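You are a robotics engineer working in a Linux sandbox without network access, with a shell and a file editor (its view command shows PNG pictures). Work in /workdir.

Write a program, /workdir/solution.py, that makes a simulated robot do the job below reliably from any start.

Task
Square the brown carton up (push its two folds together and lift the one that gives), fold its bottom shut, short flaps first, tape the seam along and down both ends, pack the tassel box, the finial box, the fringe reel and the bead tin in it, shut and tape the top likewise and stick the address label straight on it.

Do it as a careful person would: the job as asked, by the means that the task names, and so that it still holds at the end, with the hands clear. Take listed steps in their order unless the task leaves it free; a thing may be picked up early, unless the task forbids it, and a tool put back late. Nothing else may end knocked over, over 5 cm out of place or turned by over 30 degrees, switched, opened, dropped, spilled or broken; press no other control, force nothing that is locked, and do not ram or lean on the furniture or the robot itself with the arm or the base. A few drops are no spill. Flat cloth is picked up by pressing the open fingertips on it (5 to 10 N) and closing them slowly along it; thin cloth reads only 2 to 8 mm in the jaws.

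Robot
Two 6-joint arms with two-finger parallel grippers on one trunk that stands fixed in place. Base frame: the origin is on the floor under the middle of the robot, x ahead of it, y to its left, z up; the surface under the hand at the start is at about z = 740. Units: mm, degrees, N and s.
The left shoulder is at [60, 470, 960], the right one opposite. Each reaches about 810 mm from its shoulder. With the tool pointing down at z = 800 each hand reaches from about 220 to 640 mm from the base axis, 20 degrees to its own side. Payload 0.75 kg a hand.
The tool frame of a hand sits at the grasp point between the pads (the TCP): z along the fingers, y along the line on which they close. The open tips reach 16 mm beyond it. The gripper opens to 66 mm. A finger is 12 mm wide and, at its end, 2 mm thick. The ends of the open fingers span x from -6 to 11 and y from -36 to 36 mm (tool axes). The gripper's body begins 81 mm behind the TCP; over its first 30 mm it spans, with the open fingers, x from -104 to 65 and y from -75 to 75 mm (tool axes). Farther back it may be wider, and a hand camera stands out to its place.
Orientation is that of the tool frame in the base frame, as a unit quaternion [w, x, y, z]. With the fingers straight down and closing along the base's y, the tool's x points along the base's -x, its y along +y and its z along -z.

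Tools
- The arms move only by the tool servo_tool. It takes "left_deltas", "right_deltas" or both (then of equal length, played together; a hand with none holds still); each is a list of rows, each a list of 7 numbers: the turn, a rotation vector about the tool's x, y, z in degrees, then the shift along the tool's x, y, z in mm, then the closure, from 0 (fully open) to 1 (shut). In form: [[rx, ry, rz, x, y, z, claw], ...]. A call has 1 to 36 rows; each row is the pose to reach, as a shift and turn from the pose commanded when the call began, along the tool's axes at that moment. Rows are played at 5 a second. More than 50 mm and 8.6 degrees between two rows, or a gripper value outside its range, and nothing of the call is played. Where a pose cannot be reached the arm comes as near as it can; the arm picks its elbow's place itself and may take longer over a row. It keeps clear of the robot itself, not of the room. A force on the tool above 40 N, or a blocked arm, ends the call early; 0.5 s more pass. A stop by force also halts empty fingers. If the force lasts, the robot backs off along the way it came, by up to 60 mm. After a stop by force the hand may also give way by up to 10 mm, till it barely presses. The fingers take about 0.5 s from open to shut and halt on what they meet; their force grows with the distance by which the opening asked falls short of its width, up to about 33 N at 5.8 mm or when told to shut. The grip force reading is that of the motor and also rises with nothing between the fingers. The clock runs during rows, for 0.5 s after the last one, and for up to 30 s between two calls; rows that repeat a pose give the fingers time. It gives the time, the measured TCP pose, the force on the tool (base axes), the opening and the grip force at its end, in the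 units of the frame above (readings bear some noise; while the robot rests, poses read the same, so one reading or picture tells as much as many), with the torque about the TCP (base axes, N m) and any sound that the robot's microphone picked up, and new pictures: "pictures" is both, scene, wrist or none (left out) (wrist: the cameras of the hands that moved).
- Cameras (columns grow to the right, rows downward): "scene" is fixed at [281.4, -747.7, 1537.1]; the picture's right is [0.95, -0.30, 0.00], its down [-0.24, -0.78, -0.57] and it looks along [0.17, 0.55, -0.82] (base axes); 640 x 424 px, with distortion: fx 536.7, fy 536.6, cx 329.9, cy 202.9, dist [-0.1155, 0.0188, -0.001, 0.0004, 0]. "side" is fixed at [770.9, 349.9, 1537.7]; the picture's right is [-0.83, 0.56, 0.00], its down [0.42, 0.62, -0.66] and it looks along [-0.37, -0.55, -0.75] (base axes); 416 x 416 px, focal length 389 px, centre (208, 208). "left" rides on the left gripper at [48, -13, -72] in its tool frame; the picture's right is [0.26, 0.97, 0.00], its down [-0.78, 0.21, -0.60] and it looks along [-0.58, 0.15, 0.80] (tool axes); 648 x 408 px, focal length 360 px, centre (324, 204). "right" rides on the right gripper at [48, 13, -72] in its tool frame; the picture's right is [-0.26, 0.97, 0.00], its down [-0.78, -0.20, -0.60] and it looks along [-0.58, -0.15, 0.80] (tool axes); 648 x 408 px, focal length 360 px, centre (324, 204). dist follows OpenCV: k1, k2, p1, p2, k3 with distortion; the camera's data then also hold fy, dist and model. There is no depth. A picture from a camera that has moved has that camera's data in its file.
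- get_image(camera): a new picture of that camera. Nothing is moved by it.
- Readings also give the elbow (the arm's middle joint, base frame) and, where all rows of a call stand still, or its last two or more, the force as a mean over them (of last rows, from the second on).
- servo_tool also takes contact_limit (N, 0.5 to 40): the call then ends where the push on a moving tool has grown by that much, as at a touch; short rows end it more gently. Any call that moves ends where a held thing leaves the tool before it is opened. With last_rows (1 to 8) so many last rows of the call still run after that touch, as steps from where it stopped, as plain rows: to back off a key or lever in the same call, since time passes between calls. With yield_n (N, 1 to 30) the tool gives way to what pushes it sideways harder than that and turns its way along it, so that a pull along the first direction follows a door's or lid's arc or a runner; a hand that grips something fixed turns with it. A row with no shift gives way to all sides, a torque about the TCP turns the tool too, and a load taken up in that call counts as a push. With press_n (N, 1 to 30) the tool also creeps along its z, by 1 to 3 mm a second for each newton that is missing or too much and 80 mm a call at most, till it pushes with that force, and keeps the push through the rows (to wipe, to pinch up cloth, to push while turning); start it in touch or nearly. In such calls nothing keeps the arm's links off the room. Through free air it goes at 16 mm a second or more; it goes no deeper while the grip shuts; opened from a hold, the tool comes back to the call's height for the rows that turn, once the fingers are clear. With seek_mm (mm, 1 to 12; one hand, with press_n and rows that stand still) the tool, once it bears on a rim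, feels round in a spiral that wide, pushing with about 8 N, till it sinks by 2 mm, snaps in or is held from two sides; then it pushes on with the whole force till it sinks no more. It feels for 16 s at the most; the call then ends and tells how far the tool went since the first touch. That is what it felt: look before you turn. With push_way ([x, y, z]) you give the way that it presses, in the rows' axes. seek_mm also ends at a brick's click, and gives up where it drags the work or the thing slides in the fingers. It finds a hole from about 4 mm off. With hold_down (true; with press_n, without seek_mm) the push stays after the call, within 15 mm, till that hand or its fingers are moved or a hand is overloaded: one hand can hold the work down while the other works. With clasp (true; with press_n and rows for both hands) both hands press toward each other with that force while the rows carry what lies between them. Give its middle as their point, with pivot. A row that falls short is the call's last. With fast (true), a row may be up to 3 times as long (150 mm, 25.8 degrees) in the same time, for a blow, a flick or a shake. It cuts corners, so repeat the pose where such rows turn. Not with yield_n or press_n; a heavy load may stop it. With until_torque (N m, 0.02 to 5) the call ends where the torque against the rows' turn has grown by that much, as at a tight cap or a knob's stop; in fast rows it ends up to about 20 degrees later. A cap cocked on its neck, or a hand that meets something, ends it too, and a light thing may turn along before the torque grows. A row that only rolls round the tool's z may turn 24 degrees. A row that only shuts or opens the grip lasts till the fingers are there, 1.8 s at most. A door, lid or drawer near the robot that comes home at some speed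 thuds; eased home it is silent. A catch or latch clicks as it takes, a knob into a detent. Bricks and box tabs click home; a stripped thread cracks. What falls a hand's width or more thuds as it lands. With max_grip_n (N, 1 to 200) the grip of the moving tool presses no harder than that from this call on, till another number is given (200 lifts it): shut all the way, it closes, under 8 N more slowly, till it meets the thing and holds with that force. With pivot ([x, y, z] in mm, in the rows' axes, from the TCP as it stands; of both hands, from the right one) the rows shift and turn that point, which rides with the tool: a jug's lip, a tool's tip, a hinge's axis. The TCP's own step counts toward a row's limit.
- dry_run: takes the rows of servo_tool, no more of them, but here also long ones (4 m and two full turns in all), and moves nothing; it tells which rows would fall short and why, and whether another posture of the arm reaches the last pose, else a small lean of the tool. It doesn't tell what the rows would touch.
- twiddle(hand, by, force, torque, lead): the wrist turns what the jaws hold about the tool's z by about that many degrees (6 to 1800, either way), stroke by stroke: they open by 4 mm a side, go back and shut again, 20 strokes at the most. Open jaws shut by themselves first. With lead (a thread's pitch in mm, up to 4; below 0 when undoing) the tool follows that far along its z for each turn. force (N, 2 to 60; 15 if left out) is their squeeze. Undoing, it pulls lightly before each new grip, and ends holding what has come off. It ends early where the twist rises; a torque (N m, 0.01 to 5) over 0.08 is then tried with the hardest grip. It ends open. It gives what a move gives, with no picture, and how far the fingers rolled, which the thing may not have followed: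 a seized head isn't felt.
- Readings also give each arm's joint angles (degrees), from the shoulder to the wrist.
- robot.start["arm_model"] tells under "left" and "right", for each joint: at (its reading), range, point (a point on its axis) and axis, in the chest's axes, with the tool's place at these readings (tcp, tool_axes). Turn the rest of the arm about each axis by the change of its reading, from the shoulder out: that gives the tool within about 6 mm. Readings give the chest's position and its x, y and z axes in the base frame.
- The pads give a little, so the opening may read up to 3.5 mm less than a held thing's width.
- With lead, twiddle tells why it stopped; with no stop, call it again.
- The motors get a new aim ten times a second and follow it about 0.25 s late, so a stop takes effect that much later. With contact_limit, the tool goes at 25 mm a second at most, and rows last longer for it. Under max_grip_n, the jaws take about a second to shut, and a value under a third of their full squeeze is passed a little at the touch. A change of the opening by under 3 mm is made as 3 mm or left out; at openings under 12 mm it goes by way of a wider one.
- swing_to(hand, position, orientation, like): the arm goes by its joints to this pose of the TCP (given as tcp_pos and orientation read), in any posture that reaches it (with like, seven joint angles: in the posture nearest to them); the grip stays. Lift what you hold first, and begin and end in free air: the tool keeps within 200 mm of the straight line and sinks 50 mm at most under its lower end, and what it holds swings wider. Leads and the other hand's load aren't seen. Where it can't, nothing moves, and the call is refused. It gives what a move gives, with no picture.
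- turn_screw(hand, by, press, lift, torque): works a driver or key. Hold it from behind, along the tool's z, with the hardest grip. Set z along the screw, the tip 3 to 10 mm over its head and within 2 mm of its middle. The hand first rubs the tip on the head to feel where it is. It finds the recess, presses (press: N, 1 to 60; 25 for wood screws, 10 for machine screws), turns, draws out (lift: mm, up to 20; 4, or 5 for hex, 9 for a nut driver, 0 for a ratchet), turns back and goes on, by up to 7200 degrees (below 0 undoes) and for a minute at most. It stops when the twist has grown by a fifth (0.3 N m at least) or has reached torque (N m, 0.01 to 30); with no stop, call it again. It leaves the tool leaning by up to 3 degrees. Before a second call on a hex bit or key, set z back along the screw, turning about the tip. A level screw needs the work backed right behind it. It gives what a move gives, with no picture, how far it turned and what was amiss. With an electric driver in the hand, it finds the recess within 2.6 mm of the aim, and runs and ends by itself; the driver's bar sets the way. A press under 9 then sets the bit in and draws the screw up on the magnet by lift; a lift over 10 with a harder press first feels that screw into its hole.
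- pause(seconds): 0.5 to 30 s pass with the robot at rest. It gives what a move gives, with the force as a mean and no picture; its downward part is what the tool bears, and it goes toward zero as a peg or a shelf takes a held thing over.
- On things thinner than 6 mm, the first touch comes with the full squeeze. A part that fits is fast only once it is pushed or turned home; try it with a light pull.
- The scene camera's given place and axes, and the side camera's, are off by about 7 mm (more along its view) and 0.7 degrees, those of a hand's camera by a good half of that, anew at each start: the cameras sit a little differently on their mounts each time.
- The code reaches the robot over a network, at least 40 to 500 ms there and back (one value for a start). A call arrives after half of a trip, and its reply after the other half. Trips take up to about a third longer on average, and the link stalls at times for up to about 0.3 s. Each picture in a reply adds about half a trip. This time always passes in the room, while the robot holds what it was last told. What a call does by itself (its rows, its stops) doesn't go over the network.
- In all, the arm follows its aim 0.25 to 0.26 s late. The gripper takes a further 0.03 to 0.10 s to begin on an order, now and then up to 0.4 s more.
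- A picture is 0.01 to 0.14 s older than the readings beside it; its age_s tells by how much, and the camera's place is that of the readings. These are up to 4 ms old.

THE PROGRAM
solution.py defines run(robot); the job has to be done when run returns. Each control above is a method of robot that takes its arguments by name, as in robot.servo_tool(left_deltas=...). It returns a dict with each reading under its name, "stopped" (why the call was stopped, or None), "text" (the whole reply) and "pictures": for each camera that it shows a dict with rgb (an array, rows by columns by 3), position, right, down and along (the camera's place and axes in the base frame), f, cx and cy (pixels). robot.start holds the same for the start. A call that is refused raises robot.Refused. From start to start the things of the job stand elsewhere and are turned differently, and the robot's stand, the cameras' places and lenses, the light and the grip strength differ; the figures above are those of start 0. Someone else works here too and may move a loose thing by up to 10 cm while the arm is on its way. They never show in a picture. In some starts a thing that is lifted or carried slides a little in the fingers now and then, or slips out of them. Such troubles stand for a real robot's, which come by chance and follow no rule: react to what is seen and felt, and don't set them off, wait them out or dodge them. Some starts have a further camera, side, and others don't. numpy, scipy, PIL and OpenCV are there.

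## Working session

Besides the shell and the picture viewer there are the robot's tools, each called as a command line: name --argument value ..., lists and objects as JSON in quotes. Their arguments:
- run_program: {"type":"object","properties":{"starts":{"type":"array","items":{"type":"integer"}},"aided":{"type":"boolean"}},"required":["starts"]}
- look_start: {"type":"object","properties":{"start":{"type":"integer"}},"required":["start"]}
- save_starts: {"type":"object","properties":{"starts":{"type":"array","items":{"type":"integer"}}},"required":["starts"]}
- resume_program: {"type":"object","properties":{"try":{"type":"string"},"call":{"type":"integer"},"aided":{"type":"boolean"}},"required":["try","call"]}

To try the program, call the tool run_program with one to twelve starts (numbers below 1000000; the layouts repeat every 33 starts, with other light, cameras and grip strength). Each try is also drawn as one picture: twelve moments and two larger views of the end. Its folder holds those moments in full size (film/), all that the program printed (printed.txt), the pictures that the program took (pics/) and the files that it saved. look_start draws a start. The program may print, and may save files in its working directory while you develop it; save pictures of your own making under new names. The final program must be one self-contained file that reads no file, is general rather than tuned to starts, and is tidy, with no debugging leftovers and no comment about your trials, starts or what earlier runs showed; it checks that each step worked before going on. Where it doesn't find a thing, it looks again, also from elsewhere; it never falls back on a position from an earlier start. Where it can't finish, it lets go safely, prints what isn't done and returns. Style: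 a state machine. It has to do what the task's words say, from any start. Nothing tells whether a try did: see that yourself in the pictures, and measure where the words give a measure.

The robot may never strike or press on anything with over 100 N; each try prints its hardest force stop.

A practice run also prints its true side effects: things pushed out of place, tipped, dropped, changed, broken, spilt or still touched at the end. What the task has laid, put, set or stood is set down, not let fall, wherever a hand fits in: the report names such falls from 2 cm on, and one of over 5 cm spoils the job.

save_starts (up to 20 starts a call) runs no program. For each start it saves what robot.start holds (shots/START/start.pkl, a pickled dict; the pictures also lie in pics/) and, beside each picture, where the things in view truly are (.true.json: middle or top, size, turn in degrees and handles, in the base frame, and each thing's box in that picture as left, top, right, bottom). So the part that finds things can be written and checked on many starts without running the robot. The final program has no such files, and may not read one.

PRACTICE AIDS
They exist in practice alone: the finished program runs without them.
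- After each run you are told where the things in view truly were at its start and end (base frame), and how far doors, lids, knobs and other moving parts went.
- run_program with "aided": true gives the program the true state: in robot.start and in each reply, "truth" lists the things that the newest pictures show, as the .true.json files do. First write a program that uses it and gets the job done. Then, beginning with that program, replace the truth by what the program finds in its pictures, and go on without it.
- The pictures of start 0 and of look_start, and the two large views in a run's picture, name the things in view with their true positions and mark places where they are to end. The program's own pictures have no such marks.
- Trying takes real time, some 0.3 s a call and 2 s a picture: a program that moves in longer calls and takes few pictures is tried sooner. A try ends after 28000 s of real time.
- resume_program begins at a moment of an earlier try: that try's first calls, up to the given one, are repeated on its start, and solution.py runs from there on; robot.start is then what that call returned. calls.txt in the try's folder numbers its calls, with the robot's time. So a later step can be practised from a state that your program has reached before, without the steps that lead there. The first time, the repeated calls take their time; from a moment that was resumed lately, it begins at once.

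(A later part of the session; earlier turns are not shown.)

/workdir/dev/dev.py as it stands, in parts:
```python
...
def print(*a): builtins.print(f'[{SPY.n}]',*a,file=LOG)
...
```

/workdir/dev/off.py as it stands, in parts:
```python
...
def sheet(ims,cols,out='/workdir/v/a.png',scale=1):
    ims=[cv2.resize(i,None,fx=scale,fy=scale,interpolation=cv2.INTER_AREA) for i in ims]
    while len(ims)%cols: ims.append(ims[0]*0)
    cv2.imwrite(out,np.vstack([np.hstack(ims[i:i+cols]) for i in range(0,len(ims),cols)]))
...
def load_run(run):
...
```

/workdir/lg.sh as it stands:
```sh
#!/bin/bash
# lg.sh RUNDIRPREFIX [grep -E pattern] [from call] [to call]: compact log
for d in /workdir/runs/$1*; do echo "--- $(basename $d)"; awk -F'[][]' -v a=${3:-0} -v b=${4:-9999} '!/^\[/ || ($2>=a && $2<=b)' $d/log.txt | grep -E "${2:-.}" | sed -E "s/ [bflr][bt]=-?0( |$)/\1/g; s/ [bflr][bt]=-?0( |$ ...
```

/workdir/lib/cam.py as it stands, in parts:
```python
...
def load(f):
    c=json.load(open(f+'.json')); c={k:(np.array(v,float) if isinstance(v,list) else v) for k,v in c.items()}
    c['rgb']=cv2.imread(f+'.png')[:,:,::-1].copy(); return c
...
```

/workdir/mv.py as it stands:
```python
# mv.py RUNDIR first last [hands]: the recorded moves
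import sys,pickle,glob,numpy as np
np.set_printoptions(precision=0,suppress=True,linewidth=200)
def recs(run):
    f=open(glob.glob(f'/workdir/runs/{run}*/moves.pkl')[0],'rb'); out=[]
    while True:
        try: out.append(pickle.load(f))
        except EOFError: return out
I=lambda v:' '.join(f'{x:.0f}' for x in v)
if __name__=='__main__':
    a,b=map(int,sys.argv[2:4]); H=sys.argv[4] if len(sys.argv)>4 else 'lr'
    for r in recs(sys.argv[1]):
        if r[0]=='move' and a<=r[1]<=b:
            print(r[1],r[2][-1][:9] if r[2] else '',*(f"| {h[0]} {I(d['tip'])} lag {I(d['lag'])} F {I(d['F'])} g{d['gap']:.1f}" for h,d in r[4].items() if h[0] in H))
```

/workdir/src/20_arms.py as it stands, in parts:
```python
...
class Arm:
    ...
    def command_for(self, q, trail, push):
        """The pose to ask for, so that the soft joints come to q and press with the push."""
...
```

```bash
cd /workdir; W=200 ./lg.sh 062_start19 '.' 20 62 | cut -c1-190; python3 mv.py 062_start19 44 54 | cut -c1-130; python3 mv.py 062_start0 249 268 | cut -c1-130; cat src/60_goods.py
```

```text
--- 062_start19
23 calibrated cpu16 carton: array5.8 8. 0.6 label: array1.1 9.3 0.1 tape gun: array11. 7.4 0.1 tassel box: array2.1 6.7 1.5 fringe reel: array2. 7.2 0. finial box: array0.3 6.2 0.2 bead tin:
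23 == make_room bottom t=32
26 see tassel box 310.2 158.5 75.1 off -3.7 -0.5 1.5 
33 == make_room bottom t=68
35 see fringe reel 407.2 119.2 -0. off -3.7 0.1 -0.6 
40 ! put stopped in row 5 left hand: the force on the tool passed its limit at 43 N the readings are from after the stop; 
40 make_room: stopped in row 5 left hand: the force on the tool passed its limit at 43 N the readings are from after the stop; 
42 == make_room bottom t=84
44 ! put stopped in row 5 left hand: the force on the tool passed its limit at 40 N the readings are from after the stop; 
44 make_room: stopped in row 5 left hand: the force on the tool passed its limit at 40 N the readings are from after the stop; 
46 == make_room bottom t=91
48 ! put stopped in row 5 left hand: the force on the tool passed its limit at 40 N the readings are from after the stop; 
48 make_room: stopped in row 5 left hand: the force on the tool passed its limit at 40 N the readings are from after the stop; 
50 == make_room bottom t=97
54 == make_room bottom t=104
54 == square_up bottom t=104
59 ! start_folds stopped in row 8 right hand: the arm was blocked hand on something outside; 
61 after start_folds: lying 405 -115 111 ft=0 lw=2
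61 square_up: stopped in row 8 right hand: the arm was blocked hand on something outside; 
44 put | l 367 198 779 lag 0 0 0 F -2 2 0 g48.2 | r 338 -384 1026 lag 0 0 0 F 2 0 2 g66.0
45  | l 363 194 803 lag 1 -3 5 F 6 -6 -6 g48.0 | r 335 -385 1052 lag 2 1 6 F -0 -0 -5 g66.0
46  | l 361 196 924 lag -1 -1 5 F 5 -5 -2 g48.0 | r 334 -385 1053 lag 2 1 7 F 1 -0 -4 g66.0
47 put | l 363 204 813 lag 3 -1 5 F -6 6 1 g48.0 | r 335 -385 1053 lag 2 1 8 F 1 1 -5 g66.0
48 put | l 370 199 779 lag 0 0 0 F -2 2 1 g48.0 | r 335 -385 1053 lag 0 0 0 F 0 0 0 g66.0
49  | l 367 195 803 lag 2 -3 5 F 6 -6 -6 g48.0 | r 330 -386 1077 lag 1 1 5 F -1 1 -5 g66.0
50  | l 364 195 926 lag -0 -3 8 F 6 -7 -2 g48.0 | r 330 -386 1077 lag 1 1 5 F 0 1 -4 g66.0
51 put | l 364 204 815 lag 4 -1 7 F -7 6 1 g48.0 | r 330 -386 1078 lag 1 1 6 F 0 1 -3 g66.0
52 put | l 371 199 779 lag 11 -6 28 F -10 9 35 g48.0 | r 331 -387 1078 lag 1 0 6 F 2 0 -4 g66.0
53 put | l 370 199 779 lag 10 -6 28 F -1 2 1 g66.0 | r 331 -387 1079 lag 2 0 7 F 1 1 -3 g66.0
54 put | l 363 203 823 lag 3 -2 5 F -1 -0 -6 g66.0 | r 331 -387 1079 lag 2 0 7 F 1 1 -3 g66.0
249 hover | l 317 174 817 lag -0 -1 2 F 1 0 4 g66.0 | r 332 -357 1080 lag 2 -0 1 F 6 -1 2 g66.0
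251 pick | l 313 175 751 lag -1 0 1 F 2 -1 3 g66.0 | r 332 -357 1080 lag 1 -0 1 F 5 -0 1 g66.0
252 pick | l 313 176 749 lag -1 1 -1 F 1 -1 6 g44.5 | r 332 -357 1080 lag 1 -0 1 F 4 -1 0 g66.0
253 pick | l 312 176 808 lag -3 1 -2 F -1 0 -8 g44.5 | r 332 -357 1080 lag 1 -0 1 F 5 -1 2 g66.0
254 stow | l 314 172 922 lag 0 0 0 F 1 -4 2 g16.7 | r 331 -356 1080 lag 0 0 0 F 1 0 0 g66.0
257  | l 309 177 944 lag 2 -3 4 F 1 -1 -5 g0.0 | r 337 -366 1100 lag -0 0 4 F -8 0 -5 g66.0
258  | l 309 178 967 lag 1 -2 5 F 2 -2 -4 g0.0 | r 337 -366 1100 lag -0 0 4 F -7 -0 -4 g66.0
259 look_from | l 332 213 1085 lag -0 -2 5 F -8 3 -5 g66.0 | r 334 -355 1085 lag 0 0 6 F 9 -1 2 g66.0
262 stow | l 355 -74 982 lag -2 -1 10 F -5 10 -2 g66.0 | r 333 -355 1085 lag -0 1 6 F 8 -0 2 g66.0
263 stow | l 357 -78 781 lag -0 -5 12 F -7 14 2 g66.0 | r 333 -355 1085 lag -0 1 6 F 6 -0 2 g66.0
264 stow | l 357 -80 767 lag -0 -7 12 F -9 16 3 g66.0 | r 333 -355 1085 lag -1 1 6 F 6 -1 1 g66.0
265 stow | l 358 -80 768 lag 1 -7 13 F -9 15 3 g66.0 | r 333 -355 1085 lag -1 1 6 F 6 -1 1 g66.0
266 stow | l 384 -63 772 lag 3 -7 13 F 2 -1 3 g0.0 | r 332 -354 1085 lag -1 1 6 F 6 -1 2 g66.0
267 stow | l 363 -74 802 lag 1 -5 5 F 0 2 -5 g40.0 | r 332 -354 1085 lag -1 1 6 F 5 1 1 g66.0
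268 stow | l 358 -73 978 lag 1 -1 6 F 1 0 -6 g40.0 | r 332 -354 1085 lag -1 1 6 F 5 -1 0 g66.0
# ---------------------------------------------------------------- the goods

GENTLE_GRIP, FULL_GRIP = 12, 200
HOLD_DEPTH = 25.0  # how far the fingertips reach down a good's sides
HOLD_LEAN = 15.0
FLOOR = TABLE + 2 * CARD


def good_way(name, place, above=0.0, gap=None, lean=HOLD_LEAN):
    return Way(place @ tip_at((0, 0, GOODS[name][2] - HOLD_DEPTH + above), aim(0, lean)), gap=gap)


class Hold:
    """A good in one hand's fingers, which lean along it."""

    def __init__(self, robot, name, arm, lean):
        self.robot, self.name, self.arm, self.lean = robot, name, arm, lean

    def way(self, place, above=0.0, gap=None):
        return good_way(self.name, place, above, gap, self.lean)

    def turns(self, place):
        """The good's place, turned in each way in which the hand can take it."""
        length, width, _ = GOODS[self.name]
        return [place @ Pose((0, 0, 0), rot_z(angle)) for angle in range(0, 360, 180 if length > width else 15)]

    def ease(self, place):
        """Over 0 if the joints have room and the hand is clear of the neighbours."""
        arm = self.arm
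        track = max(arm.postures([self.way(place, above).pose for above in (0, 65)]), key=lambda track: track[0][4])
        free = self.robot.clearance(arm, track[0], leave_out=(self.name, "table"))
        return min(arm.track_room(track) - 5, np.abs(track[:, 4]).min() - 5, free, 15)

    def best_turn(self, place):
        outward = azimuth(place.p - self.arm.shoulder)
        return max(self.turns(place), key=lambda turned: self.ease(turned) - abs(wrap(turned.yaw - outward)) / 30)

    def hover(self, place):
        place = self.best_turn(place)
        self.robot.travel(**{self.arm.name: [self.way(place, 65, OPENING), self.way(place)]})

    def pick(self, place):
        """Takes the good from under the hand and lifts it a little."""
        robot, arm = self.robot, self.arm
        length, width, height = GOODS[self.name]
        place = min(self.turns(place), key=lambda turned: self.way(turned).pose.apart(arm.aimed)[1])
        robot.go(arm, self.way(place, 40), self.way(place), speed=70)
        robot.move({arm.name: Way(gap=0)}, {"rows": 5}, max_grip_n=GENTLE_GRIP)
        if not -11 < arm.gap - width < 4:
            let_go(robot, arm, OPENING)
            raise Trouble(f"the {self.name} is not between the fingers")
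        arm.carried = np.array([(x, 0, TIP - HOLD_DEPTH + height / 2, width * 0.6) for x in (-length / 4, length / 4)])
        robot.go(arm, self.way(place, 60), speed=100)

    def put(self, place):
        robot, arm, place = self.robot, self.arm, self.best_turn(place)
        robot.travel(**{arm.name: [self.way(place, 55), self.way(place)]})
        robot.move({arm.name: self.way(place, 10), "speed": 100}, {arm.name: self.way(place, -2), "speed": 30})
        let_go(robot, arm, OPENING)
        robot.go(arm, self.way(place, 65), speed=100)

    @property
    def fit_to_stow(self):
        return self.arm is self.robot.left and self.lean == HOLD_LEAN


def hold_for(robot, name, place):
    """The hold that a good is stowed in, or else one that reaches it."""
    holds = [Hold(robot, name, arm, lean) for arm in (robot.left, robot.right) for lean in (HOLD_LEAN, 25, 35)]
    return max(holds, key=lambda hold: min(hold.ease(hold.best_turn(place)), 0))


def let_go(robot, arm, gap):
    arm.empty()
    arm.gap_goal = arm.gap
    robot.move({arm.name: Way(gap=gap)}, {"rows": 3}, max_grip_n=FULL_GRIP)


def shove(robot, floor, side, width):
    """Pushes a box from the middle to a long wall with the back of an opening finger; the hand keeps to the middle."""
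    def way(across, height, gap):
        axes = rot_x(side * np.degrees(np.arctan2(across, 112))) @ aim(0, HOLD_LEAN)
        return Way(floor @ tip_at((0, side * across, height), axes), gap=gap)

    start, end = -1 - width / 2, WIDTH / 2 - width - 34
    robot.go(robot.left, way(0, 50, None), way(start, 50, 0), way(start, 12, 0), speed=65)
    robot.move({"left": way(end, 12, 52), "rows": 10}, {"rows": 1}, {"left": way(0, 50, 40), "speed": 70})


def stow(robot, name, stance):
    """Sets the good that is held into the carton.

    The boxes go along the long walls and the round goods on one another between them,
    which leaves the short flaps room to be bent down inside.
    """
    arm = robot.left
    floor = Pose((*stance[:2], FLOOR), rot_z(stance[3] + 180))
    side = {"tassel box": 1, "finial box": -1}.get(name, 0)
    level = {"fringe reel": -CARD, "bead tin": GOODS["fringe reel"][2] - CARD}.get(name, 0)
    place = floor @ Pose((0, 5 * side if side else -1.5, level))
    column = [good_way(name, place, above, lean=HOLD_LEAN + above * 0.07) for above in np.linspace(215 - level, 12, 5)]
    robot.travel(left=column)
    robot.go(arm, *column[1:], speed=90)
    robot.go(arm, good_way(name, place, -2), speed=30)
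    let_go(robot, arm, arm.gap + 12)
    if side:
        shove(robot, floor, side, GOODS[name][1])
    robot.go(arm, *(Way(way.pose) for way in column[-2::-1]), speed=120)
```

```bash
cd /workdir; cat src/30_seeing.py src/38_survey.py
```

```text
# ---------------------------------------------------------------- seeing
# A thing is a set of convex parts. It is first spotted by its colour; then its outline is fitted to the pictures.

FINGERS_IN_VIEW = (((0, 78), (212, 78), (240, 115), (232, 155), (105, 408), (0, 408)),
                   ((408, 185), (425, 146), (458, 143), (648, 232), (648, 408), (428, 408)))  # open; left camera
TINTS = {"table": ((110, 205), (0.06, 0.52), 0.08), "tan": ((17, 47), (0.2, 0.6), 0.25),
         "purple": ((235, 320), (0.12, 1), 0.12), "yellow": ((45, 75), (0.15, 1), 0.2),
         "red": ((335, 14), (0.25, 1), 0.2)}  # hue, saturation, least value
ERROR_SPREAD = vec(1.5, 0.6, 0.6, 3, 1.2, 1.5, 5, 5, 3, 3, 3, 3, 0.3, 0.3, 0.3)
CELL = 2.5  # of the map of the table
MAP = np.stack(np.meshgrid(np.arange(130, 830, CELL), np.arange(-880, 520, CELL), 0.0), -1)[:, :, 0]


def covered(size, parts, margin=0):
    """The mask that convex sets of pixels cover."""
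    mask = np.zeros(size, np.uint8)
    for pixels in parts:
        cv2.fillConvexPoly(mask, cv2.convexHull(np.round(np.clip(pixels, -9e3, 9e3) * 8).astype(np.int32)), 1, shift=3)
    return cv2.dilate(mask, np.ones((2 * margin + 1,) * 2, np.uint8)) > 0


def sample(image, pixels, order=0, outside=0):
    return map_coordinates(image, [pixels[..., 1], pixels[..., 0]], order=order, cval=outside)


class Shot:
    """A picture of a hand's camera."""

    def __init__(self, arm, picture, other_balls):
        self.arm, self.joints = arm, arm.read
        axes = np.column_stack([picture[name] for name in ("right", "down", "along")])
        self.mount = arm.forward(arm.read).inverse() @ Pose(picture["position"], axes)
        self.focal, self.centre = picture["f"], vec(picture["cx"], picture["cy"]) - 0.5
        self.rgb = cv2.GaussianBlur(np.float32(picture["rgb"]) / 255, (0, 0), 0.7)
        self.hsv = cv2.cvtColor(self.rgb, cv2.COLOR_RGB2HSV)
        self.size = self.rgb.shape[:2]
        fingers = covered(self.size, [vec(*corners) for corners in FINGERS_IN_VIEW])[:, ::-arm.side]
        self.free = ~fingers & ~self.cover([block(middle, [1.8 * radius] * 3) for middle, radius in zip(*other_balls)], 6)

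    def camera(self):
        errors = self.arm.errors
        return self.arm.true_pose(self.joints) @ Pose(self.mount.p + errors[9:12], turn(errors[12:]) @ self.mount.R)

    def depth(self, points):
        return self.camera().inverse()(points)[..., 2]

    def project(self, points, camera=None):
        local = (camera or self.camera()).inverse()(points)
        return self.focal * local[..., :2] / np.maximum(local[..., 2:], 20) + self.centre

    def cover(self, parts, margin=0):
        camera = self.camera()
        ahead = [part for part in parts if camera.inverse()(part)[:, 2].max() > 30]
        return covered(self.size, [self.project(part, camera) for part in ahead], margin)

    def colours(self, pixels):
        return np.stack([sample(self.rgb[..., channel], pixels, 1) for channel in range(3)], -1)

    def tinted(self, tint):
        hue, saturation, value = np.moveaxis(self.hsv, 2, 0)
        if tint == "white":
            table = np.median(np.append(value[self.tinted("table")], 0.6))
            return (value > 0.45 + 0.55 * table) & (saturation < 0.25)
        if tint == "not white":
            return ~self.tinted("white")
        if tint == "pale":  # glare bleaches yellow
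            return self.tinted("white") | self.tinted("yellow")
        (low, high), (weakest, strongest), darkest = TINTS[tint]
        return ((hue - low) % 360 <= (high - low) % 360) & (saturation >= weakest) & (saturation <= strongest) & (value >= darkest)

    def beside(self, things):
        """Where the picture is free of the robot and of these things."""
        return self.free & ~self.cover([part for thing in things for part in thing.parts()], 3)


class Look:
    """How a kind of thing shows.

    Its shape gives convex parts for x, y, yaw and `more` values, each a usual value and its spread; the last `loose`
    parts are too rough to be fitted. It is spotted by marks of a tint on a ground, at one of its yaws.
    """

    def __init__(self, shape, marks, tint, yaws, more=(), ground="table", loose=0):
        self.shape, self.marks, self.tint, self.yaws = shape, marks, tint, yaws
        self.more, self.ground, self.loose = np.reshape(more, (-1, 2)), ground, loose


class Thing:
    """A thing of some look at some place."""

    def __init__(self, look, x, y, yaw):
        self.look = look
        self.guess = vec(x, y, yaw, *look.more[:, 0])
        self.spread = vec(100, 100, 30 if len(look.yaws) > 1 else 0.01, *look.more[:, 1])
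        self.values = self.guess.copy()

    def parts(self):
        return self.look.shape(*self.values)

    @property
    def place(self):
        return on_table(*self.values[:3])


def on_table(x, y, yaw):
    return Pose((x, y, TABLE), rot_z(yaw))


def rigid(*parts):
    """The shape of a thing whose parts are given round the middle of its foot."""
    return lambda x, y, yaw: [on_table(x, y, yaw)(part) for part in parts]


def tint_maps(shots, height, tints, others):
    """For the cells of the map at a height: whether any picture shows them, and the share in which they have each tint."""
    counts, *votes = np.zeros((1 + len(tints), *MAP.shape[:2]), np.float32)
    for shot in shots:
        pixels = shot.project(MAP + height * UP)
        seen = sample(shot.beside(others), pixels) & (shot.depth(MAP + height * UP) > 30)
        counts += seen
        for tint, vote in zip(tints, votes):
            vote += seen & sample(shot.tinted(tint), pixels)
    return [np.minimum(counts, 1), *(vote / np.maximum(counts, 1) for vote in votes)]


def spot(shots, look, others=(), count=3):
    """The things of a look where its marks fit the pictures best, each with a score of up to 1."""
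    def mean(image, mask):
        return cv2.filter2D(image, -1, mask / mask.sum(), borderType=cv2.BORDER_CONSTANT)

    height = TABLE + np.mean([mark[:, 2].max() for mark in look.marks])
    seen, own, ground = tint_maps(shots, height, (look.tint, look.ground), others)
    half = int(max(np.linalg.norm(mark[:, :2], axis=1).max() for mark in look.marks) / CELL) + 9
    scores = []
    for yaw in look.yaws:
        outline = [(mark @ rot_z(yaw).T)[:, :2] / CELL + half for mark in look.marks]
        inside, near, far = (covered((2 * half + 1,) * 2, outline, margin) for margin in (0, 2, 7))
        scores.append(mean(own, inside) * mean(ground - own, far & ~near) / np.maximum(mean(seen, far & ~near), 0.5))
    best, found = np.max(scores, axis=0), []
    for _ in range(count):
        _, score, _, (column, row) = cv2.minMaxLoc(best)
        yaw = look.yaws[np.argmax([image[row, column] for image in scores])]
        found.append((score, Thing(look, *MAP[row, column, :2], yaw)))
        cv2.circle(best, (column, row), 14, 0, -1)
    return found


class Sighting:
    """Where a picture shows the outline of a thing, sought within a reach in pixels of where it should be."""

    def __init__(self, shot, thing, reach, others=()):
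        self.shot, self.thing = shot, thing
        parts = thing.parts()
        corners = np.vstack(parts)
        pixels, depths = shot.project(corners), shot.depth(corners)
        ends, shares, first = [np.zeros((0, 2), int)], [np.zeros(0)], 0
        for part in parts[:len(parts) - thing.look.loose]:
            hull = first + cv2.convexHull(np.float32(pixels[first:first + len(part)]), returnPoints=False).ravel()
            first += len(part)
            for a, b in zip(hull, np.roll(hull, -1)):
                length = np.linalg.norm(pixels[b] - pixels[a])
                if min(depths[[a, b]]) > 50 and length > 3:
                    count = max(int(length / 8), 1)
                    ends.append(np.tile((a, b), (count, 1)))
                    shares.append((np.arange(count) + 0.5) / count)
        self.ends, self.shares = np.vstack(ends), np.concatenate(shares)
        along = pixels[self.ends[:, 1]] - pixels[self.ends[:, 0]]
        self.normals = along[:, ::-1] * (1, -1) / np.linalg.norm(along, axis=1, keepdims=True)
        self.found = shot.project(self.points(corners))
        free, own = shot.beside(others), shot.cover(parts[:1] if thing.look.tint == "white" else parts)
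        self.keep(np.all([sample(free & ~own, self.found + step * self.normals) for step in (2.5, 5)], axis=0))
        self.search(reach, free)

    def keep(self, which):
        self.ends, self.shares, self.normals, self.found = (
            field[which] for field in (self.ends, self.shares, self.normals, self.found))

    def search(self, reach, free):
        """Moves each point to the nearest step from the thing to its ground, and there to the colour between them.

        A point at an edge before some other background neither counts for the thing nor against it.
        """
        shot = self.shot
        ground = shot.tinted("not white" if self.thing.look.tint == "white" else self.thing.look.ground)
        steps = np.arange(-reach - 3, reach + 4)
        lines = self.found[:, None] + (steps[:, None] + 0.5) * self.normals[:, None]
        outside, inside = (sliding_window_view(sample(mask & free, lines), 7, axis=1) for mask in (ground, ~ground))
        edges = inside[..., :3].all(2) & outside[..., 3:].all(2)
        nearest = np.argmin(np.abs(steps[3:-3]) + 1e3 * ~edges, axis=1)
        within, beyond = (shot.colours(self.found + step * self.normals) for step in (-3, 3))
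        plain = np.linalg.norm(within - beyond, axis=1) < 0.12 * np.linalg.norm(within, axis=1)
        self.sought = np.sum(edges.any(1) | plain | outside[:, reach].any(1))
        self.found = self.found + steps[3:-3][nearest, None] * self.normals
        self.keep(edges.any(1))
        fine = np.arange(-3, 3.1, 0.5)
        for _ in range(2):
            lines = self.found[:, None] + fine[:, None] * self.normals[:, None]
            colours = shot.colours(lines)
            step = colours[:, 0] - colours[:, -1]
            share = ((colours - colours[:, -1:]) * step[:, None]).sum(2) / ((step ** 2).sum(1, keepdims=True) + 1e-6)
            self.found = self.found + (np.clip(share, 0, 1).sum(1, keepdims=True) - len(fine) / 2) / 2 * self.normals

    def points(self, corners):
        shares = self.shares[:, None]
        return (1 - shares) * corners[self.ends[:, 0]] + shares * corners[self.ends[:, 1]]

    def misses(self, camera=None, corners=None):
        """By how many pixels the thing's outline lies outside what the picture shows."""
        points = self.points(np.vstack(self.thing.parts()) if corners is None else corners)
        return ((self.shot.project(points, camera) - self.found) * self.normals).sum(1)


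def nudged(values, compute):
    """What is computed with each of the values made a hundredth greater in turn."""
    results = []
    for i in range(len(values)):
        values[i] += 0.01
        results.append(compute())
        values[i] -= 0.01
    return results


def adjust(sightings, scale, arms=()):
    """Moves the things, and the errors of these arms, till the outlines fit; misses beyond the scale count little."""
    sightings = [sighting for sighting in sightings if len(sighting.found)]
    unknowns = {arm: (arm.errors, np.zeros(len(ERROR_SPREAD)), ERROR_SPREAD) for arm in arms}
    unknowns.update({s.thing: (s.thing.values, s.thing.guess, s.thing.spread) for s in sightings})
    if not sightings:
        return
    bounds = np.cumsum([0, *(len(values) for values, _, _ in unknowns.values())])
    columns = {owner: np.arange(low, high) for owner, low, high in zip(unknowns, bounds, bounds[1:])}
    for _ in range(3):
        values, guess, spread = (np.concatenate(field) for field in zip(*unknowns.values()))
        matrix, slope = np.diag(spread ** -2.0), (values - guess) / spread ** 2
        shapes = {thing: [np.vstack(parts) for parts in (thing.parts(), *nudged(thing.values, thing.parts))]
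                  for thing in {s.thing for s in sightings}}
        cameras = {shot: [shot.camera(), *(nudged(shot.arm.errors, shot.camera) if shot.arm in arms else ())]
                   for shot in {s.shot for s in sightings}}
        for s in sightings:
            (camera, *other_cameras), (corners, *other_corners) = cameras[s.shot], shapes[s.thing]
            misses = s.misses(camera, corners)
            changes = 100 * (np.array([*(s.misses(camera, other) for other in other_corners),
                                       *(s.misses(other, corners) for other in other_cameras)]) - misses)
            which = np.r_[columns[s.thing], columns.get(s.shot.arm, np.zeros(0, int))]
            weighted = changes / (1 + (misses / scale) ** 2) / max(scale, 1.5) ** 2
            matrix[np.ix_(which, which)] += weighted @ changes.T
            slope[which] += weighted @ misses
        step = np.linalg.solve(matrix, slope)
        for owner, (values, _, _) in unknowns.items():
            values -= step[columns[owner]]


def fit(shots, things, reaches=(24, 12, 6, 4), arms=(), others=()):
    """Fits things to pictures, coarse to fine; gives the last sightings."""
    for reach in reaches:
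        sightings = [Sighting(shot, thing, reach, [other for other in (*things, *others) if other is not thing])
                     for shot in shots for thing in things]
        adjust(sightings, reach / 4, arms)
    return sightings


def agreement(sightings):
    """The number of outline points that lie where the pictures show an edge, and their share."""
    near = sum(int((np.abs(sighting.misses()) < 2).sum()) for sighting in sightings)
    return near, near / max(sum(sighting.sought for sighting in sightings), 1)


def locate(shots, looks, others=(), expected=None):
    """The thing of one of these looks that the pictures show, or None; it is first sought where it is expected."""
    def worth(thing):
        near, share = agreement(fit(shots, [thing], (30, 15, 8, 4), others=others))
        return share * min(near / 20, 1)

    hoped = [] if expected is None else [Thing(look, *expected) for look in looks]
    rated = [(worth(thing), thing) for thing in hoped]
    if not any(fitting > 0.6 for fitting, _ in rated):
        spotted = [(worth(thing), score, thing) for look in looks for score, thing in spot(shots, look, others) if score > 0.12]
        rated = [(fitting * score, thing) for fitting, score, thing in spotted if fitting > 0.55]
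    return max(rated, key=lambda pair: pair[0], default=(0, None))[1]


def view(arm, eye, target, roll=0.0):
    """The hand's pose that has its camera at the eye, with the target between and above the fingertips."""
    along, right = unit((-0.58, -0.15 * arm.side, 0.8)), unit((-0.26 * arm.side, 0.97, 0))
    mount = Pose((48, 13 * arm.side, -72), axes_zy(along, np.cross(along, right)))
    sight = vec(*target) - vec(*eye)
    outward = heading(azimuth(vec(*target) - arm.shoulder) + roll)
    return Pose(eye, axes_zy(sight, outward + UP)) @ Pose((0, 0, 0), rot_x(-10)) @ mount.inverse()
# ---------------------------------------------------------------- looking round

SURVEY = (  # for the left and the right camera: its place, the spot on the table that it looks at, its roll
    (((280, 230, 1300), (390, 0), 120), ((450, -510, 1300), (430, -400), -120)),
    (((280, 240, 1260), (370, 180), 90), ((330, -250, 1300), (510, -170), -120)),
    (((400, 20, 1010), (490, -110), 90), ((500, -380, 1180), (390, -110), -120)),
    (((490, 160, 1020), (410, -10), 120), ((390, -370, 1040), (490, -310), -150)),
    (((250, 320, 1000), (470, -100), -150), ((490, -200, 1010), (440, -120), 30)),
    (((350, 50, 1050), (450, 90), -120), ((270, -620, 1010), (400, -180), -120)),
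    (((440, 340, 990), (450, -120), 150), ((250, -140, 990), (450, -230), 60)))
LOOKOUTS = {"left": ((330, 290), (540, 230), (340, 60), (540, 20), (400, -130)),
            "right": ((540, -640), (420, -520), (520, -330), (400, -130))}  # spots that are searched from above


def snap(robot, arm):
    other = robot.other(arm)
    return Shot(arm, robot.link.get_image(camera=arm.name)["pictures"][arm.name], other.balls(other.read))


def look_from(robot, **poses):
    robot.travel(**{name: [Way(pose, OPENING)] for name, pose in poses.items()})
    return [snap(robot, robot.arms[name]) for name in poses]


def stand_by(robot, arm):
    """Takes a hand out of the other one's way, unless it is high up on its own side."""
    _, y, z = arm.aimed.p
    if -arm.side * y < 280 or z < 950:
        robot.travel(**{arm.name: [Way(tip_at((340, -380 * arm.side, 1000), aim(20 * arm.side, 15)), OPENING)]})


def look_round(robot):
    """Pictures from many postures, taken well over whatever stands on the table."""
    robot.things["unseen"] = Solid(Pose(TABLE * UP), block((500, 0, 40), (800, 1800, 90)))
    shots = []
    for pair in SURVEY:
        shots += look_from(robot, **{name: view(robot.arms[name], eye, (*target, TABLE), roll)
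                                     for name, (eye, target, roll) in zip(HANDS, pair)})
    del robot.things["unseen"]
    return shots


def best_view(robot, arm, eye, target):
    """Of the hand's poses with the camera at the eye, the one that suits the arm."""
    def worth(pose):
        q = arm.best_track([pose])[0]
        return min(arm.room(q), q[4] - 10, robot.clearance(arm, q) / 2, 20) - np.abs(q - arm.goal).max() / 30

    return max((view(arm, eye, target, roll) for roll in range(-180, 180, 30)), key=worth)


def overview(robot, arm, spot, height=480):
    """The hand's pose for a look down on a spot (x, y) of the table."""
    target = vec(*spot[:2], TABLE)
    back = (arm.shoulder - target) * (1, 1, 0)
    return best_view(robot, arm, target + unit(back) * max(np.linalg.norm(back) - 430, 60) + height * UP, target)


def carton_view(robot, arm, middle):
    """The hand's pose for a look at the carton from its own side."""
    return best_view(robot, arm, vec(middle[0] - 40, middle[1] - 360 * arm.side, middle[2] + 340), middle)


def calibrate(shots, arms):
    """Finds the errors of the arms' readings: those with which all pictures agree on where the things lie."""
    spotted = {name: spot(shots[:4], LOOKS[name], count=1)[0] for name in ("carton", "label", "tassel box", "fringe reel")}
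    things = [thing for name, (score, thing) in spotted.items() if name == "carton" or score > 0.45]
    fit(shots[:4], things, (48, 32), arms)
    for count in range(4, len(shots) + 1, 2):
        fit(shots[:count], things, (24, 12), arms)
    if agreement(fit(shots, things[:1], (6,), arms, things))[1] < 0.6:
        raise Trouble("the pictures do not agree on a flat carton")
    seen = {"carton": things[0]}
    for name in [name for name in LOOKS if name not in seen]:
        thing = locate([shot for shot in shots if shot.camera().R[2, 2] < -0.75], [LOOKS[name]], list(seen.values()))
        if thing:
            seen[name] = thing
    fit(shots, list(seen.values()), (6, 4, 4), arms)
    return seen
```

```bash
cd /workdir; cat src/50_tape.py src/70_label.py src/80_places.py
```

```text
# ---------------------------------------------------------------- the tape gun
# The gun's frame, as it lies on its side: x to the nose, z up.

ROLLER = vec(141.5, -50.5, 0)
ROLLER_RADIUS = 12.0
GUN_WEIGHT = 4.5
GUN_HEIGHT = 29.0  # of its frame over the table
WALL_PRESS = 6.0  # N, with which the tape takes on a wall
GUN_BALLS = np.array([(35, 10, 0, 56), (100, -25, 0, 36), (140, -50, 0, 26), (-90, -17, 0, 18), (-138, -17, 0, 18)])
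HANDLE_HOLD = (-42, -17, -11)
HANDLE_WIDTH = 22.0


def gun_grip(arm, gun):
    """The hand's pose in the gun's frame and the joints for it, with the wrist bent the way that taping needs."""
    for lean, twist in product((36, 32, 40, 28), sorted(range(-12, 13, 2), key=abs)):
        tracks = arm.postures([gun.shifted(GUN_HEIGHT * UP) @ tip_at(HANDLE_HOLD, aim(twist, lean, 180))])
        q = max((track[0] for track in tracks), key=lambda q: q[4])
        if q[4] > 15 and arm.room(q) > 2:
            return tip_at(HANDLE_HOLD, aim(0, lean, 180)), q
    raise Trouble("the tape gun is out of reach")


def hover_over_gun(robot, gun):
    arm = robot.right
    _, q = gun_grip(arm, gun)
    robot.reach({"right": Way(arm.hover(q, 200), OPENING)})
    robot.go(arm, arm.hover(q, 130), arm.hover(q, 75), speed=120)
    return arm


def take_gun(robot, gun):
    """Takes the gun from under the right hand; gives the grip and the joints at which it lay."""
    arm = robot.right
    grip, q = gun_grip(arm, gun)
    robot.go(arm, *(arm.hover(q, height) for height in (60, 25, 0)), speed=100)
    robot.set_gap(arm, 0, rows=5)
    if abs(arm.gap - HANDLE_WIDTH) > 5:
        let_go(robot, arm, OPENING)
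        raise Trouble("the tape gun is not in the fingers")
    in_hand = grip.inverse()
    arm.load, arm.point = (GUN_WEIGHT, in_hand((10, 0, 0))), in_hand(ROLLER)
    arm.carried = np.column_stack([in_hand(GUN_BALLS[:, :3]), GUN_BALLS[:, 3]])
    robot.go(arm, *(arm.hover(q, height) for height in (25, 60, 120, 250)), speed=120)
    return grip, q


def roller_way(seam, grip, x, z, tilt, normal=0.0, press=0.0, pull=0.0):
    """The roller's axis at x, z from the middle of the shut face, the handle `tilt` over the way it goes."""
    c, s = cos_sin(tilt)
    axes = np.array([[-c, -s, 0], [0, 0, 1], [-s, c, 0]])
    gun = Pose(vec(x, -3, z + CARD / 2) - axes @ ROLLER, axes)
    c, s = cos_sin(normal)
    return Way(seam @ gun @ grip, push=seam.R @ (press * vec(c, 0, -s) + pull * vec(s, 0, c)))


def steady_way(seam, height, push=0.0, brace=0.0):
    """The left fingertips on the far long flap, out of the gun's way."""
    return Way(seam @ tip_at((75, -62, height + 7), aim(125, 48)), gap=20, push=seam.R @ vec(brace, 0, -push))


def tape_seam(robot, seam, grip):
    """One strip: up the right end, along the seam and down the left end, where lifting the gun cuts it.

    The gun twists in the fingers unless it pushes lengthwise, so it is turned in the air at each edge.
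    """
    def roller(*spec):
        return roller_way(seam, grip, *spec)

    left, right = robot.left, robot.right
    wall, leg, top = LENGTH / 2 + CARD + ROLLER_RADIUS, -50, ROLLER_RADIUS
    robot.travel(right=[roller(-175, 90, 110), roller(-wall, leg, 132), roller(0, top, 80), roller(wall, leg, 28)])
    robot.go(right, roller(-165, 0, 125), roller(-150, leg, 132))
    holding = left.pose((0, 0, TIP))
    robot.move({"right": roller(-wall, leg, 132)}, {"right": roller(-wall, leg, 132, 0, WALL_PRESS), "rows": 4},
               {"right": roller(-wall, -34, 136, 0, WALL_PRESS)}, speed=30)
    robot.heard.clear()
    robot.go(right, roller(-wall, 0, 144, 0, WALL_PRESS), speed=30)
    robot.go(right, roller(-126, 14, 144, 0, 2.5), roller(-116, 26, 138), speed=30)
    along = seam.R[:, 0]
    seam = seam.shifted(along * 0.6 * np.clip((left.pose((0, 0, TIP)) - holding) @ along, -12, 12))
    robot.go(right, roller(-112, 27, 84), roller(-111, 23, 84))
    robot.move({"right": roller(-111, top, 84, 90, 6), "rows": 5}, {"rows": 2},
               {"right": roller(-10, top, 80, 90, 6, 0.5)}, speed=40)
    longer = (seam.inverse() @ right.pose @ grip.inverse())(ROLLER)[2] - top - CARD / 2
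    grip = grip.shifted(vec(-np.clip(longer, -6, 6), 0, 0))
    robot.go(left, hold_way(seam, 30, 34), steady_way(seam, 30), steady_way(seam, 0), speed=100)
    robot.move({"left": steady_way(seam, 0, 22), "rows": 3}, {"right": roller(110, top, 78, 90, 7, 0.5)},
               {"right": roller(128, 9, 78, 90, 7, 0.5)}, {"right": roller(146, 6, 78)}, speed=40)
    robot.go(right, roller(146, -4, 18))
    robot.move({"right": roller(wall, -4, 18), "rows": 2},
               {"right": roller(wall, -4, 18, 180, WALL_PRESS), "left": steady_way(seam, 0, 22, 2), "rows": 5}, {"rows": 2}, speed=30)
    robot.go(right, roller(wall, -34, 24, 180, WALL_PRESS), speed=30)
    unbroken = "rip" in robot.heard and "snap" not in robot.heard
    robot.move({"right": roller(wall, leg, 28, 180, WALL_PRESS)}, {"rows": 2}, speed=30)
    robot.move({"right": roller(148, leg + 5, 32), "left": steady_way(seam, 0, 10), "rows": 3},
               {"right": roller(168, -20, 45)}, {"right": roller(165, 45, 55)}, {"right": roller(90, 110, 70)},
               {"right": roller(-20, 140, 85), "left": steady_way(seam, 80)}, speed=120)
    return unbroken


def return_gun(robot, q):
    arm = robot.right
    robot.reach({"right": Way(arm.hover(q, 250))})
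    robot.go(arm, *(arm.hover(q, height) for height in (120, 60, 25)), speed=120)
    robot.go(arm, arm.hover(q, 0), speed=30)
    let_go(robot, arm, OPENING)
    robot.go(arm, *(arm.hover(q, height) for height in (25, 60, 120, 200)), speed=120)
# ---------------------------------------------------------------- the label
# The label's frame: origin amid it, x along it from the end that stands out over the feeder, z up.

LABEL_HOLD = 14.0  # how far the fingertips reach onto the free end
LABEL_PITCH = 12.0
LABEL_SPOT = Pose((8, -41, CARD / 2), rot_z(180))  # in the seam's frame: on the far long flap, along the seam


def label_grip(robot, label, spot):
    """The left hand's pose in the label's frame: one finger over its free end and one under it."""
    def worth(grip):
        path = [label, label @ Pose((-55, 0, 8)), label @ Pose((-80, 0, 110)), spot.shifted(90 * UP)]
        track = arm.best_track([place @ grip for place in path])
        free = min(robot.clearance(arm, q, leave_out=("table", "label")) for q in track)
        return min(arm.track_room(track), free, 15) - abs(azimuth(grip.R[:, 2])) / 20

    arm = robot.left
    return max((tip_at((LABEL_HOLD - LABEL[0] / 2, 0, 0), rot_y(LABEL_PITCH) @ aim(skew, 90, roll))
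                for skew, roll in product(range(-50, 31, 10), (90, -90))), key=worth)


def hover_over_label(robot, place):
    robot.travel(left=[Way(overview(robot, robot.left, place.p, 300), OPENING)])
    return robot.left


def label_way(label, grip, back, up, gap=None):
    return Way(label @ Pose((-back, 0, up)) @ grip, gap)


def take_label(robot, label, grip, spot):
    """Peels the label off its feeder and brings it over the spot."""
    arm = robot.left
    robot.travel(left=[label_way(label, grip, *step) for step in ((35, 0, 26), (0, 0), (80, 110))])
    robot.go(arm, label_way(label, grip, 0, 0), speed=40)
    robot.set_gap(arm, 0, rows=4)
    robot.go(arm, label_way(label, grip, 55, 8), label_way(label, grip, 75, 35), speed=40)
    robot.go(arm, label_way(label, grip, 80, 110), label_way(spot, grip, 0, 90), speed=95)


def stick_label(robot, spot, grip):
    """Lays the label down; the right hand pins its far end while the left one slips out, then dabs it on."""
    def dab(along, height, push=0.0):
        return Way(spot @ tip_at((along, 0, height + 3), aim(180, 30)), gap=40, push=-push * UP)

    left, right = robot.left, robot.right
    robot.travel(right=[dab(90, 90), dab(-45, 0)])
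    robot.go(left, label_way(spot, grip, -2, 50), label_way(spot, grip, 0, 22), speed=40)
    robot.go(right, dab(44, 25), speed=100)
    robot.move({"right": dab(44, 0)}, {"right": dab(44, 0, 7), "rows": 3},
               {"left": label_way(spot, grip, 0, 28, 14), "rows": 3},
               {"left": label_way(spot, grip, 30, 28)}, {"left": label_way(spot, grip, 60, 45)}, speed=30)
    robot.go(left, label_way(spot, grip, 110, 110), speed=100)
    legs = []
    for here, there in ((44, 22), (22, 0), (0, -22), (-22, -44)):
        legs += [{"right": dab(here, 10), "rows": 2}, {"right": dab(there, 10)}, {"right": dab(there, 0, 7), "rows": 3}, {"rows": 1}]
    robot.move(*legs, {"right": dab(-44, 10), "rows": 2}, {"right": dab(-30, 70)}, speed=70)
# ---------------------------------------------------------------- where the work is done
# A place is x, y and yaw. A zone is a patch of the table in the frame of a place.

STANDING_PLACE = vec(368, -82, 105)  # near enough for the left hand to bend a short flap in
PACKING_PLACE = vec(360, -72, 122)  # near enough for it to reach the floor


def zone(x, y, length, width):
    return block((x, y, 0), (length, width, 0))


FOOT = zone(0, 0, LENGTH + 2 * CARD, WIDTH + 2 * CARD)
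FLAT_FOOT = zone((LENGTH - FLAT_LENGTH) / 2, 0, FLAT_LENGTH, 2 * (LONG_HINGE + FLAP))
OPENING_ZONES = (FLAT_FOOT, zone(145, 0, 50, 272), zone(200, 10, 165, 80), zone(-315, 0, 50, 40))
STOP_CAMERA_ZONE = zone(195, -55, 50, 100)
TURNING_ZONES = (zone(0, 0, 247, 250), zone(0, 0, 600, 110))
CLOSING_ZONES = (FOOT, zone(195, -118, 110, 90), zone(-195, 118, 110, 90))
PACKING_ZONE = zone(0, 0, 247 + 110, 177 + 110)


def area(*outlines):
    """The cells of the map that lie within convex outlines."""
    return covered(MAP.shape[:2], [(points[:, :2] - MAP[0, 0, :2]) / CELL for points in outlines])


def zones_at(place, *zones):
    return [on_table(*place)(patch) for patch in zones]


def swept(patch, places):
    """The outlines that a zone sweeps on its way from place to place."""
    return [np.vstack([on_table(*place)(patch) for place in np.linspace(a, b, 4)]) for a, b in zip(places, places[1:])]


def room_round(taken):
    """How far each cell lies from those that are taken; below 0 within them."""
    outside, inside = (cv2.distanceTransform(np.uint8(mask), cv2.DIST_L2, 5) for mask in (~taken, taken))
    return CELL * (outside - inside)


def table_in(shots, things):
    """The cells of the map that belong to the table's top."""
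    _, share = tint_maps(shots, TABLE, ("table",), things)
    patches = cv2.morphologyEx(np.uint8(share > 0.6), cv2.MORPH_OPEN, np.ones((7, 7), np.uint8))
    _, labels = cv2.connectedComponents(patches)
    sizes = np.bincount(labels.ravel())
    return area(MAP[(labels > 0) & (sizes[labels] > sizes[1:].max() / 5)])


class Plan:
    """Places for the carton that keep it and the hands off the things that stay."""

    def __init__(self, scene):
        self.scene = scene
        edges = [scene.robot.things[name].distance(MAP.reshape(-1, 3) + (TABLE + 70) * UP) < 0 for name in ("platform", "leaflet")]
        standing = area(*scene["label"].parts(), *scene["tape gun"].parts())
        self.room = room_round(standing | np.any(edges, axis=0).reshape(standing.shape))
        self.closing = self.choose((392, -160, 131), (380, 392, 404), range(-180, -134, 5), CLOSING_ZONES)
        self.turning = self.choose((388, -150, 100), (368, 378, 388, 400), range(-240, -89, 10), TURNING_ZONES)
        self.opening = scene["carton"].values[:3].copy()
        self.drag = []

    def clearance(self, outlines):
        return self.room[area(*outlines)].min()

    def choose(self, wish, xs, ys, zones):
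        return max((vec(x, y, wish[2]) for x, y in product(xs, ys)),
                   key=lambda place: min(self.clearance(zones_at(place, *zones)), 20) - np.linalg.norm(place - wish) / 12)

    def choose_opening(self):
        """Where the flat carton is squared up, and the stops on its way there."""
        def worth(place):
            reach = left.room(left.joints_for(stop_way(on_table(*place)).pose))
            return min(self.clearance(zones_at(place, *OPENING_ZONES, STOP_CAMERA_ZONE)), 3 * (reach - 14), 440 - place[0], place[1] + 260, -40 - place[1], 20)

        left, now = self.scene.robot.left, self.scene["carton"].values[:3].copy()
        best = max((vec(x, y, now[2]) for x, y in product(range(370, 421, 10), range(-250, -49, 10))),
                   key=lambda place: worth(place) - np.linalg.norm(place - now) / 100)
        self.opening, self.drag = now, []
        if worth(now) < worth(best) - 12:
            corners = (best, vec(best[0], *now[1:]), vec(now[0], *best[1:]))
            corner = max(corners, key=lambda corner: min(self.clearance(swept(FLAT_FOOT, (now, corner, best))), 10))
            self.opening, self.drag = best, [corner[:2], best[:2]]

    def claimed(self):
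        """The cells that the carton and the hands on it will need."""
        return area(*swept(FLAT_FOOT, (self.scene["carton"].values[:3], *(vec(*stop, self.opening[2]) for stop in self.drag))),
                    *zones_at(self.opening, *OPENING_ZONES), *zones_at(self.turning, *TURNING_ZONES[1:]),
                    *swept(FOOT, (self.opening, STANDING_PLACE, self.closing, self.turning, PACKING_PLACE, self.closing)),
                    *zones_at(PACKING_PLACE, PACKING_ZONE))

    def in_the_way(self):
        """The goods that lie where the work will be, from left to right."""
        claimed = self.claimed()
        names = [name for name in GOODS if name in self.scene.things and claimed[area(*self.scene[name].parts())].any()]
        return sorted(names, key=lambda name: -self.scene[name].values[1])

    def parking(self, name, table, arm):
        """A free place for a good within the left hand's easy reach, with room for the fingers on either side."""
        robot, (length, width, _) = self.scene.robot, GOODS[name]
        things = area(*(part for thing in self.scene.others(name) for part in thing.parts()))
        rooms = [room_round(things) - 12, room_round(~table) - 5, self.room - 25]
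        if arm is robot.left:
            rooms.append(room_round(self.claimed()) + 5)
        near, far, off = (np.linalg.norm(MAP[..., :2] - point[:2], axis=2)
                          for point in (robot.left.shoulder, arm.shoulder, self.scene[name].values))
        options = []
        for yaw in range(-90, 90, 15):
            foot = covered((49, 49), [on_table(0, 0, yaw)(zone(0, 0, *size))[:, :2] / CELL + 24
                                      for size in ((0.9 * length, width), (20, width + 25))])
            worth = np.min([cv2.erode(np.float32(np.min(rooms, axis=0)), np.uint8(foot)), near - 230, 570 - near, 590 - far], axis=0)
            _, most, _, (column, row) = cv2.minMaxLoc(np.minimum(worth, 15) - off / 60)
            askew = abs(wrap(yaw - azimuth(MAP[row, column] - arm.shoulder), 180))
            options.append((most - askew / 20, vec(*MAP[row, column, :2], yaw)))
        return max(options, key=lambda option: option[0])[1]
```

```bash
cd /workdir
cat > /tmp/c.py <<'E'
import pickle,glob,numpy as np
for d in sorted(glob.glob('/workdir/runs/06[02]*')+glob.glob('/workdir/runs/055*')):
    f=open(d+'/moves.pkl','rb'); last={}; ev=[]; st=''
    while True:
        try: r=pickle.load(f)
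        except Exception: break
        if r[1]>320: break
        if r[0]=='shot':
            for n,t in r[7].items():
                if 'centre' in t and not n.startswith('brown'):
                    c=np.array(t['centre'][:2])
                    if n in last and np.linalg.norm(c-last[n][1])>12: ev.append(f"{n[:6]} {last[n][0]}-{r[1]} {last[n][1].round().astype(int).tolist()}>{c.round().astype(int).tolist()}")
                    last[n]=(r[1],c)
    print(d[14:],'; '.join(ev))
E
python3 /tmp/c.py | cut -c1-330; ls runs/062_start0/pics | grep -E '^(1[0-9][0-9]|0[5-9][0-9])_(left|right).png' | tr '\n' ' '
```

```text
055_start0 tassel 37-46 [320, -10]>[521, 167]; fringe 46-60 [416, -36]>[377, 242]
055_start11 bead t 26-35 [419, 108]>[465, 129]; tassel 35-44 [318, 35]>[467, 219]
055_start18 tassel 26-35 [305, 103]>[409, 317]; fringe 35-49 [431, 52]>[293, 176]
055_start19 tassel 26-35 [308, 151]>[395, 290]; fringe 35-52 [405, 111]>[366, 196]
055_start2 bead t 26-35 [343, 122]>[335, 192]; finial 35-44 [383, 15]>[427, 199]; tassel 44-58 [284, 7]>[520, 232]
055_start5 finial 23-26 [376, 153]>[458, 135]; finial 28-37 [458, 135]>[453, 164]
060_start0 finial 26-35 [403, 46]>[319, 174]; tassel 35-44 [320, -10]>[519, 172]; fringe 44-58 [416, -36]>[377, 250]
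060_start11 bead t 26-35 [419, 108]>[464, 128]; tassel 35-44 [318, 35]>[467, 218]; fringe 44-58 [466, -31]>[573, 249]
060_start18 tassel 26-35 [305, 103]>[410, 315]; fringe 35-49 [431, 52]>[293, 175]
060_start19 tassel 26-35 [308, 151]>[395, 289]; fringe 35-52 [405, 111]>[367, 197]
060_start2 bead t 26-35 [343, 122]>[335, 191]; finial 35-44 [383, 15]>[427, 199]; tassel 44-58 [284, 7]>[521, 229]
060_start5 finial 26-35 [376, 153]>[393, 198]; fringe 35-44 [458, 59]>[471, 133]; tassel 44-58 [337, 8]>[449, 272]; fringe 71-88 [471, 133]>[555, 308]
062_start0 finial 26-35 [403, 46]>[318, 172]; tassel 35-44 [320, -10]>[519, 170]; fringe 44-58 [416, -36]>[379, 250]; tassel 231-245 [519, 170]>[411, -49]; fringe 277-289 [379, 250]>[362, -77]; bead t 294-306 [416, 168]>[358, -75]
062_start18 tassel 26-35 [305, 103]>[408, 316]; fringe 26-35 [431, 52]>[461, 96]; fringe 35-37 [461, 96]>[468, 106]; fringe 39-53 [468, 106]>[529, 272]
062_start19 tassel 26-35 [308, 151]>[394, 287]; bead t 26-35 [456, 207]>[371, 196]; fringe 35-65 [405, 111]>[373, 193]; bead t 35-65 [371, 196]>[385, 184]
062_start2 bead t 23-26 [343, 122]>[428, 88]; bead t 30-39 [428, 88]>[431, 187]; finial 39-48 [383, 15]>[336, 200]; tassel 48-62 [284, 7]>[510, 232]
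062_start21 tassel 26-35 [400, 104]>[478, 311]; fringe 35-49 [528, 102]>[583, 360]
062_start5 finial 26-35 [376, 153]>[393, 200]; fringe 35-44 [458, 59]>[469, 134]; tassel 44-58 [337, 8]>[449, 272]; fringe 69-86 [469, 134]>[555, 307]
056_left.png 074_left.png 075_right.png 083_left.png 084_right.png 097_left.png 098_right.png 111_left.png 112_right.png 126_left.png 127_right.png 136_left.png 137_right.png 148_left.png 149_right.png 163_right.png 176_right.png 186_left.png 187_right.png 
```

```bash
cd /workdir; sed -n 20,60p dev/off.py; cat > /tmp/a.py <<'E'
exec(open('/workdir/dev/off.py').read())
shots,sees=load_run('062_start0')
print([(n,s.arm.name[0]) for n,s in shots.items() if 130<n<320])
im=lambda n:np.uint8(shots[n].rgb[:,:,::-1]*255)
sheet([im(n) for n in (201,202,169,245,289,306)],2,scale=0.9)
E
python3 /tmp/a.py
```

```text
NOBALLS=(np.zeros((0,3)),np.zeros(0))
def survey(s,run=54):
    out,T=pickle.load(open(f'/workdir/runs/{run:03d}_start{s}/survey.pkl','rb')); arms={h:Arm(h) for h in HANDS}; shots=[]
    for h,q,p,oq,_ in out:
        a=arms[h]; a.read=q; o=arms[HANDS[h=='left']]; shots.append(Shot(a,p,o.balls(oq)))
    return arms,shots,T
STARTS=(18,1,4,6,7,9,20,21)
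def calibrated(s):
    arms,shots,T=survey(s); E,V=pickle.load(open('/tmp/cal54.pkl','rb'))[s]
    for h in HANDS: arms[h].errors=E[h].copy()
    return arms,shots,T,V
TN={'label':'address label','carton':'brown carton','tape gun':'red tape gun',**{g:g for g in GOODS}}
def report(th,T):
    o=[]
    for n,t in th.items():
        if TN[n] not in T: continue
        u=T[TN[n]]; dy=wrap(t.values[2]-u['yaw']-{'carton':180,'label':90}.get(n,0),180 if 'box' in n else 360) if t.spread[2]>1 else 0
        o.append(f'{n[:4]} {t.values[0]-u["centre"][0]:.0f} {t.values[1]-u["centre"][1]:.0f} {dy:.1f}')
    return ' | '.join(o)
from PIL import Image
def look_of(k): return LOOKS[k[1]] if k[0]=='LOOKS' else globals()[k[0]](*k[1:])
def records(run):
    out=[]
    with open(f'/workdir/runs/{run}/moves.pkl','rb') as f:
        while True:
            try: out.append(pickle.load(f))
            except EOFError: return out
def load_run(run):
    "shots by call number, and the 'see' records"
    R=records(run); shots={}
    J={tuple(json.load(open(f))['position']):f for f in sorted(glob.glob(f'/workdir/runs/{run}/pics/*.json')) if f.endswith(('left.json','right.json')) and 'true' not in f}
    K=np.array(list(J)); F=list(J.values())
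    class Lazy(dict):
        def __missing__(s,n):
            _,_,h,q,e,p,balls,T=next(r for r in R if r[0]=='shot' and r[1]==n)
            a=Arm(h); a.read=q; a.errors=e.copy(); f=F[np.argmin(np.abs(K-p['position']).sum(1))]
            sh=Shot(a,dict(p,rgb=np.array(Image.open(f[:-4]+'png').convert('RGB'))),balls); sh.truth=T; sh.file=f[:-4]+'png'; s[n]=sh; return sh
    return Lazy(),[r for r in R if r[0]=='see']
def others_of(see):
    o=[]
    for k,v in see[6].values():
[]
```

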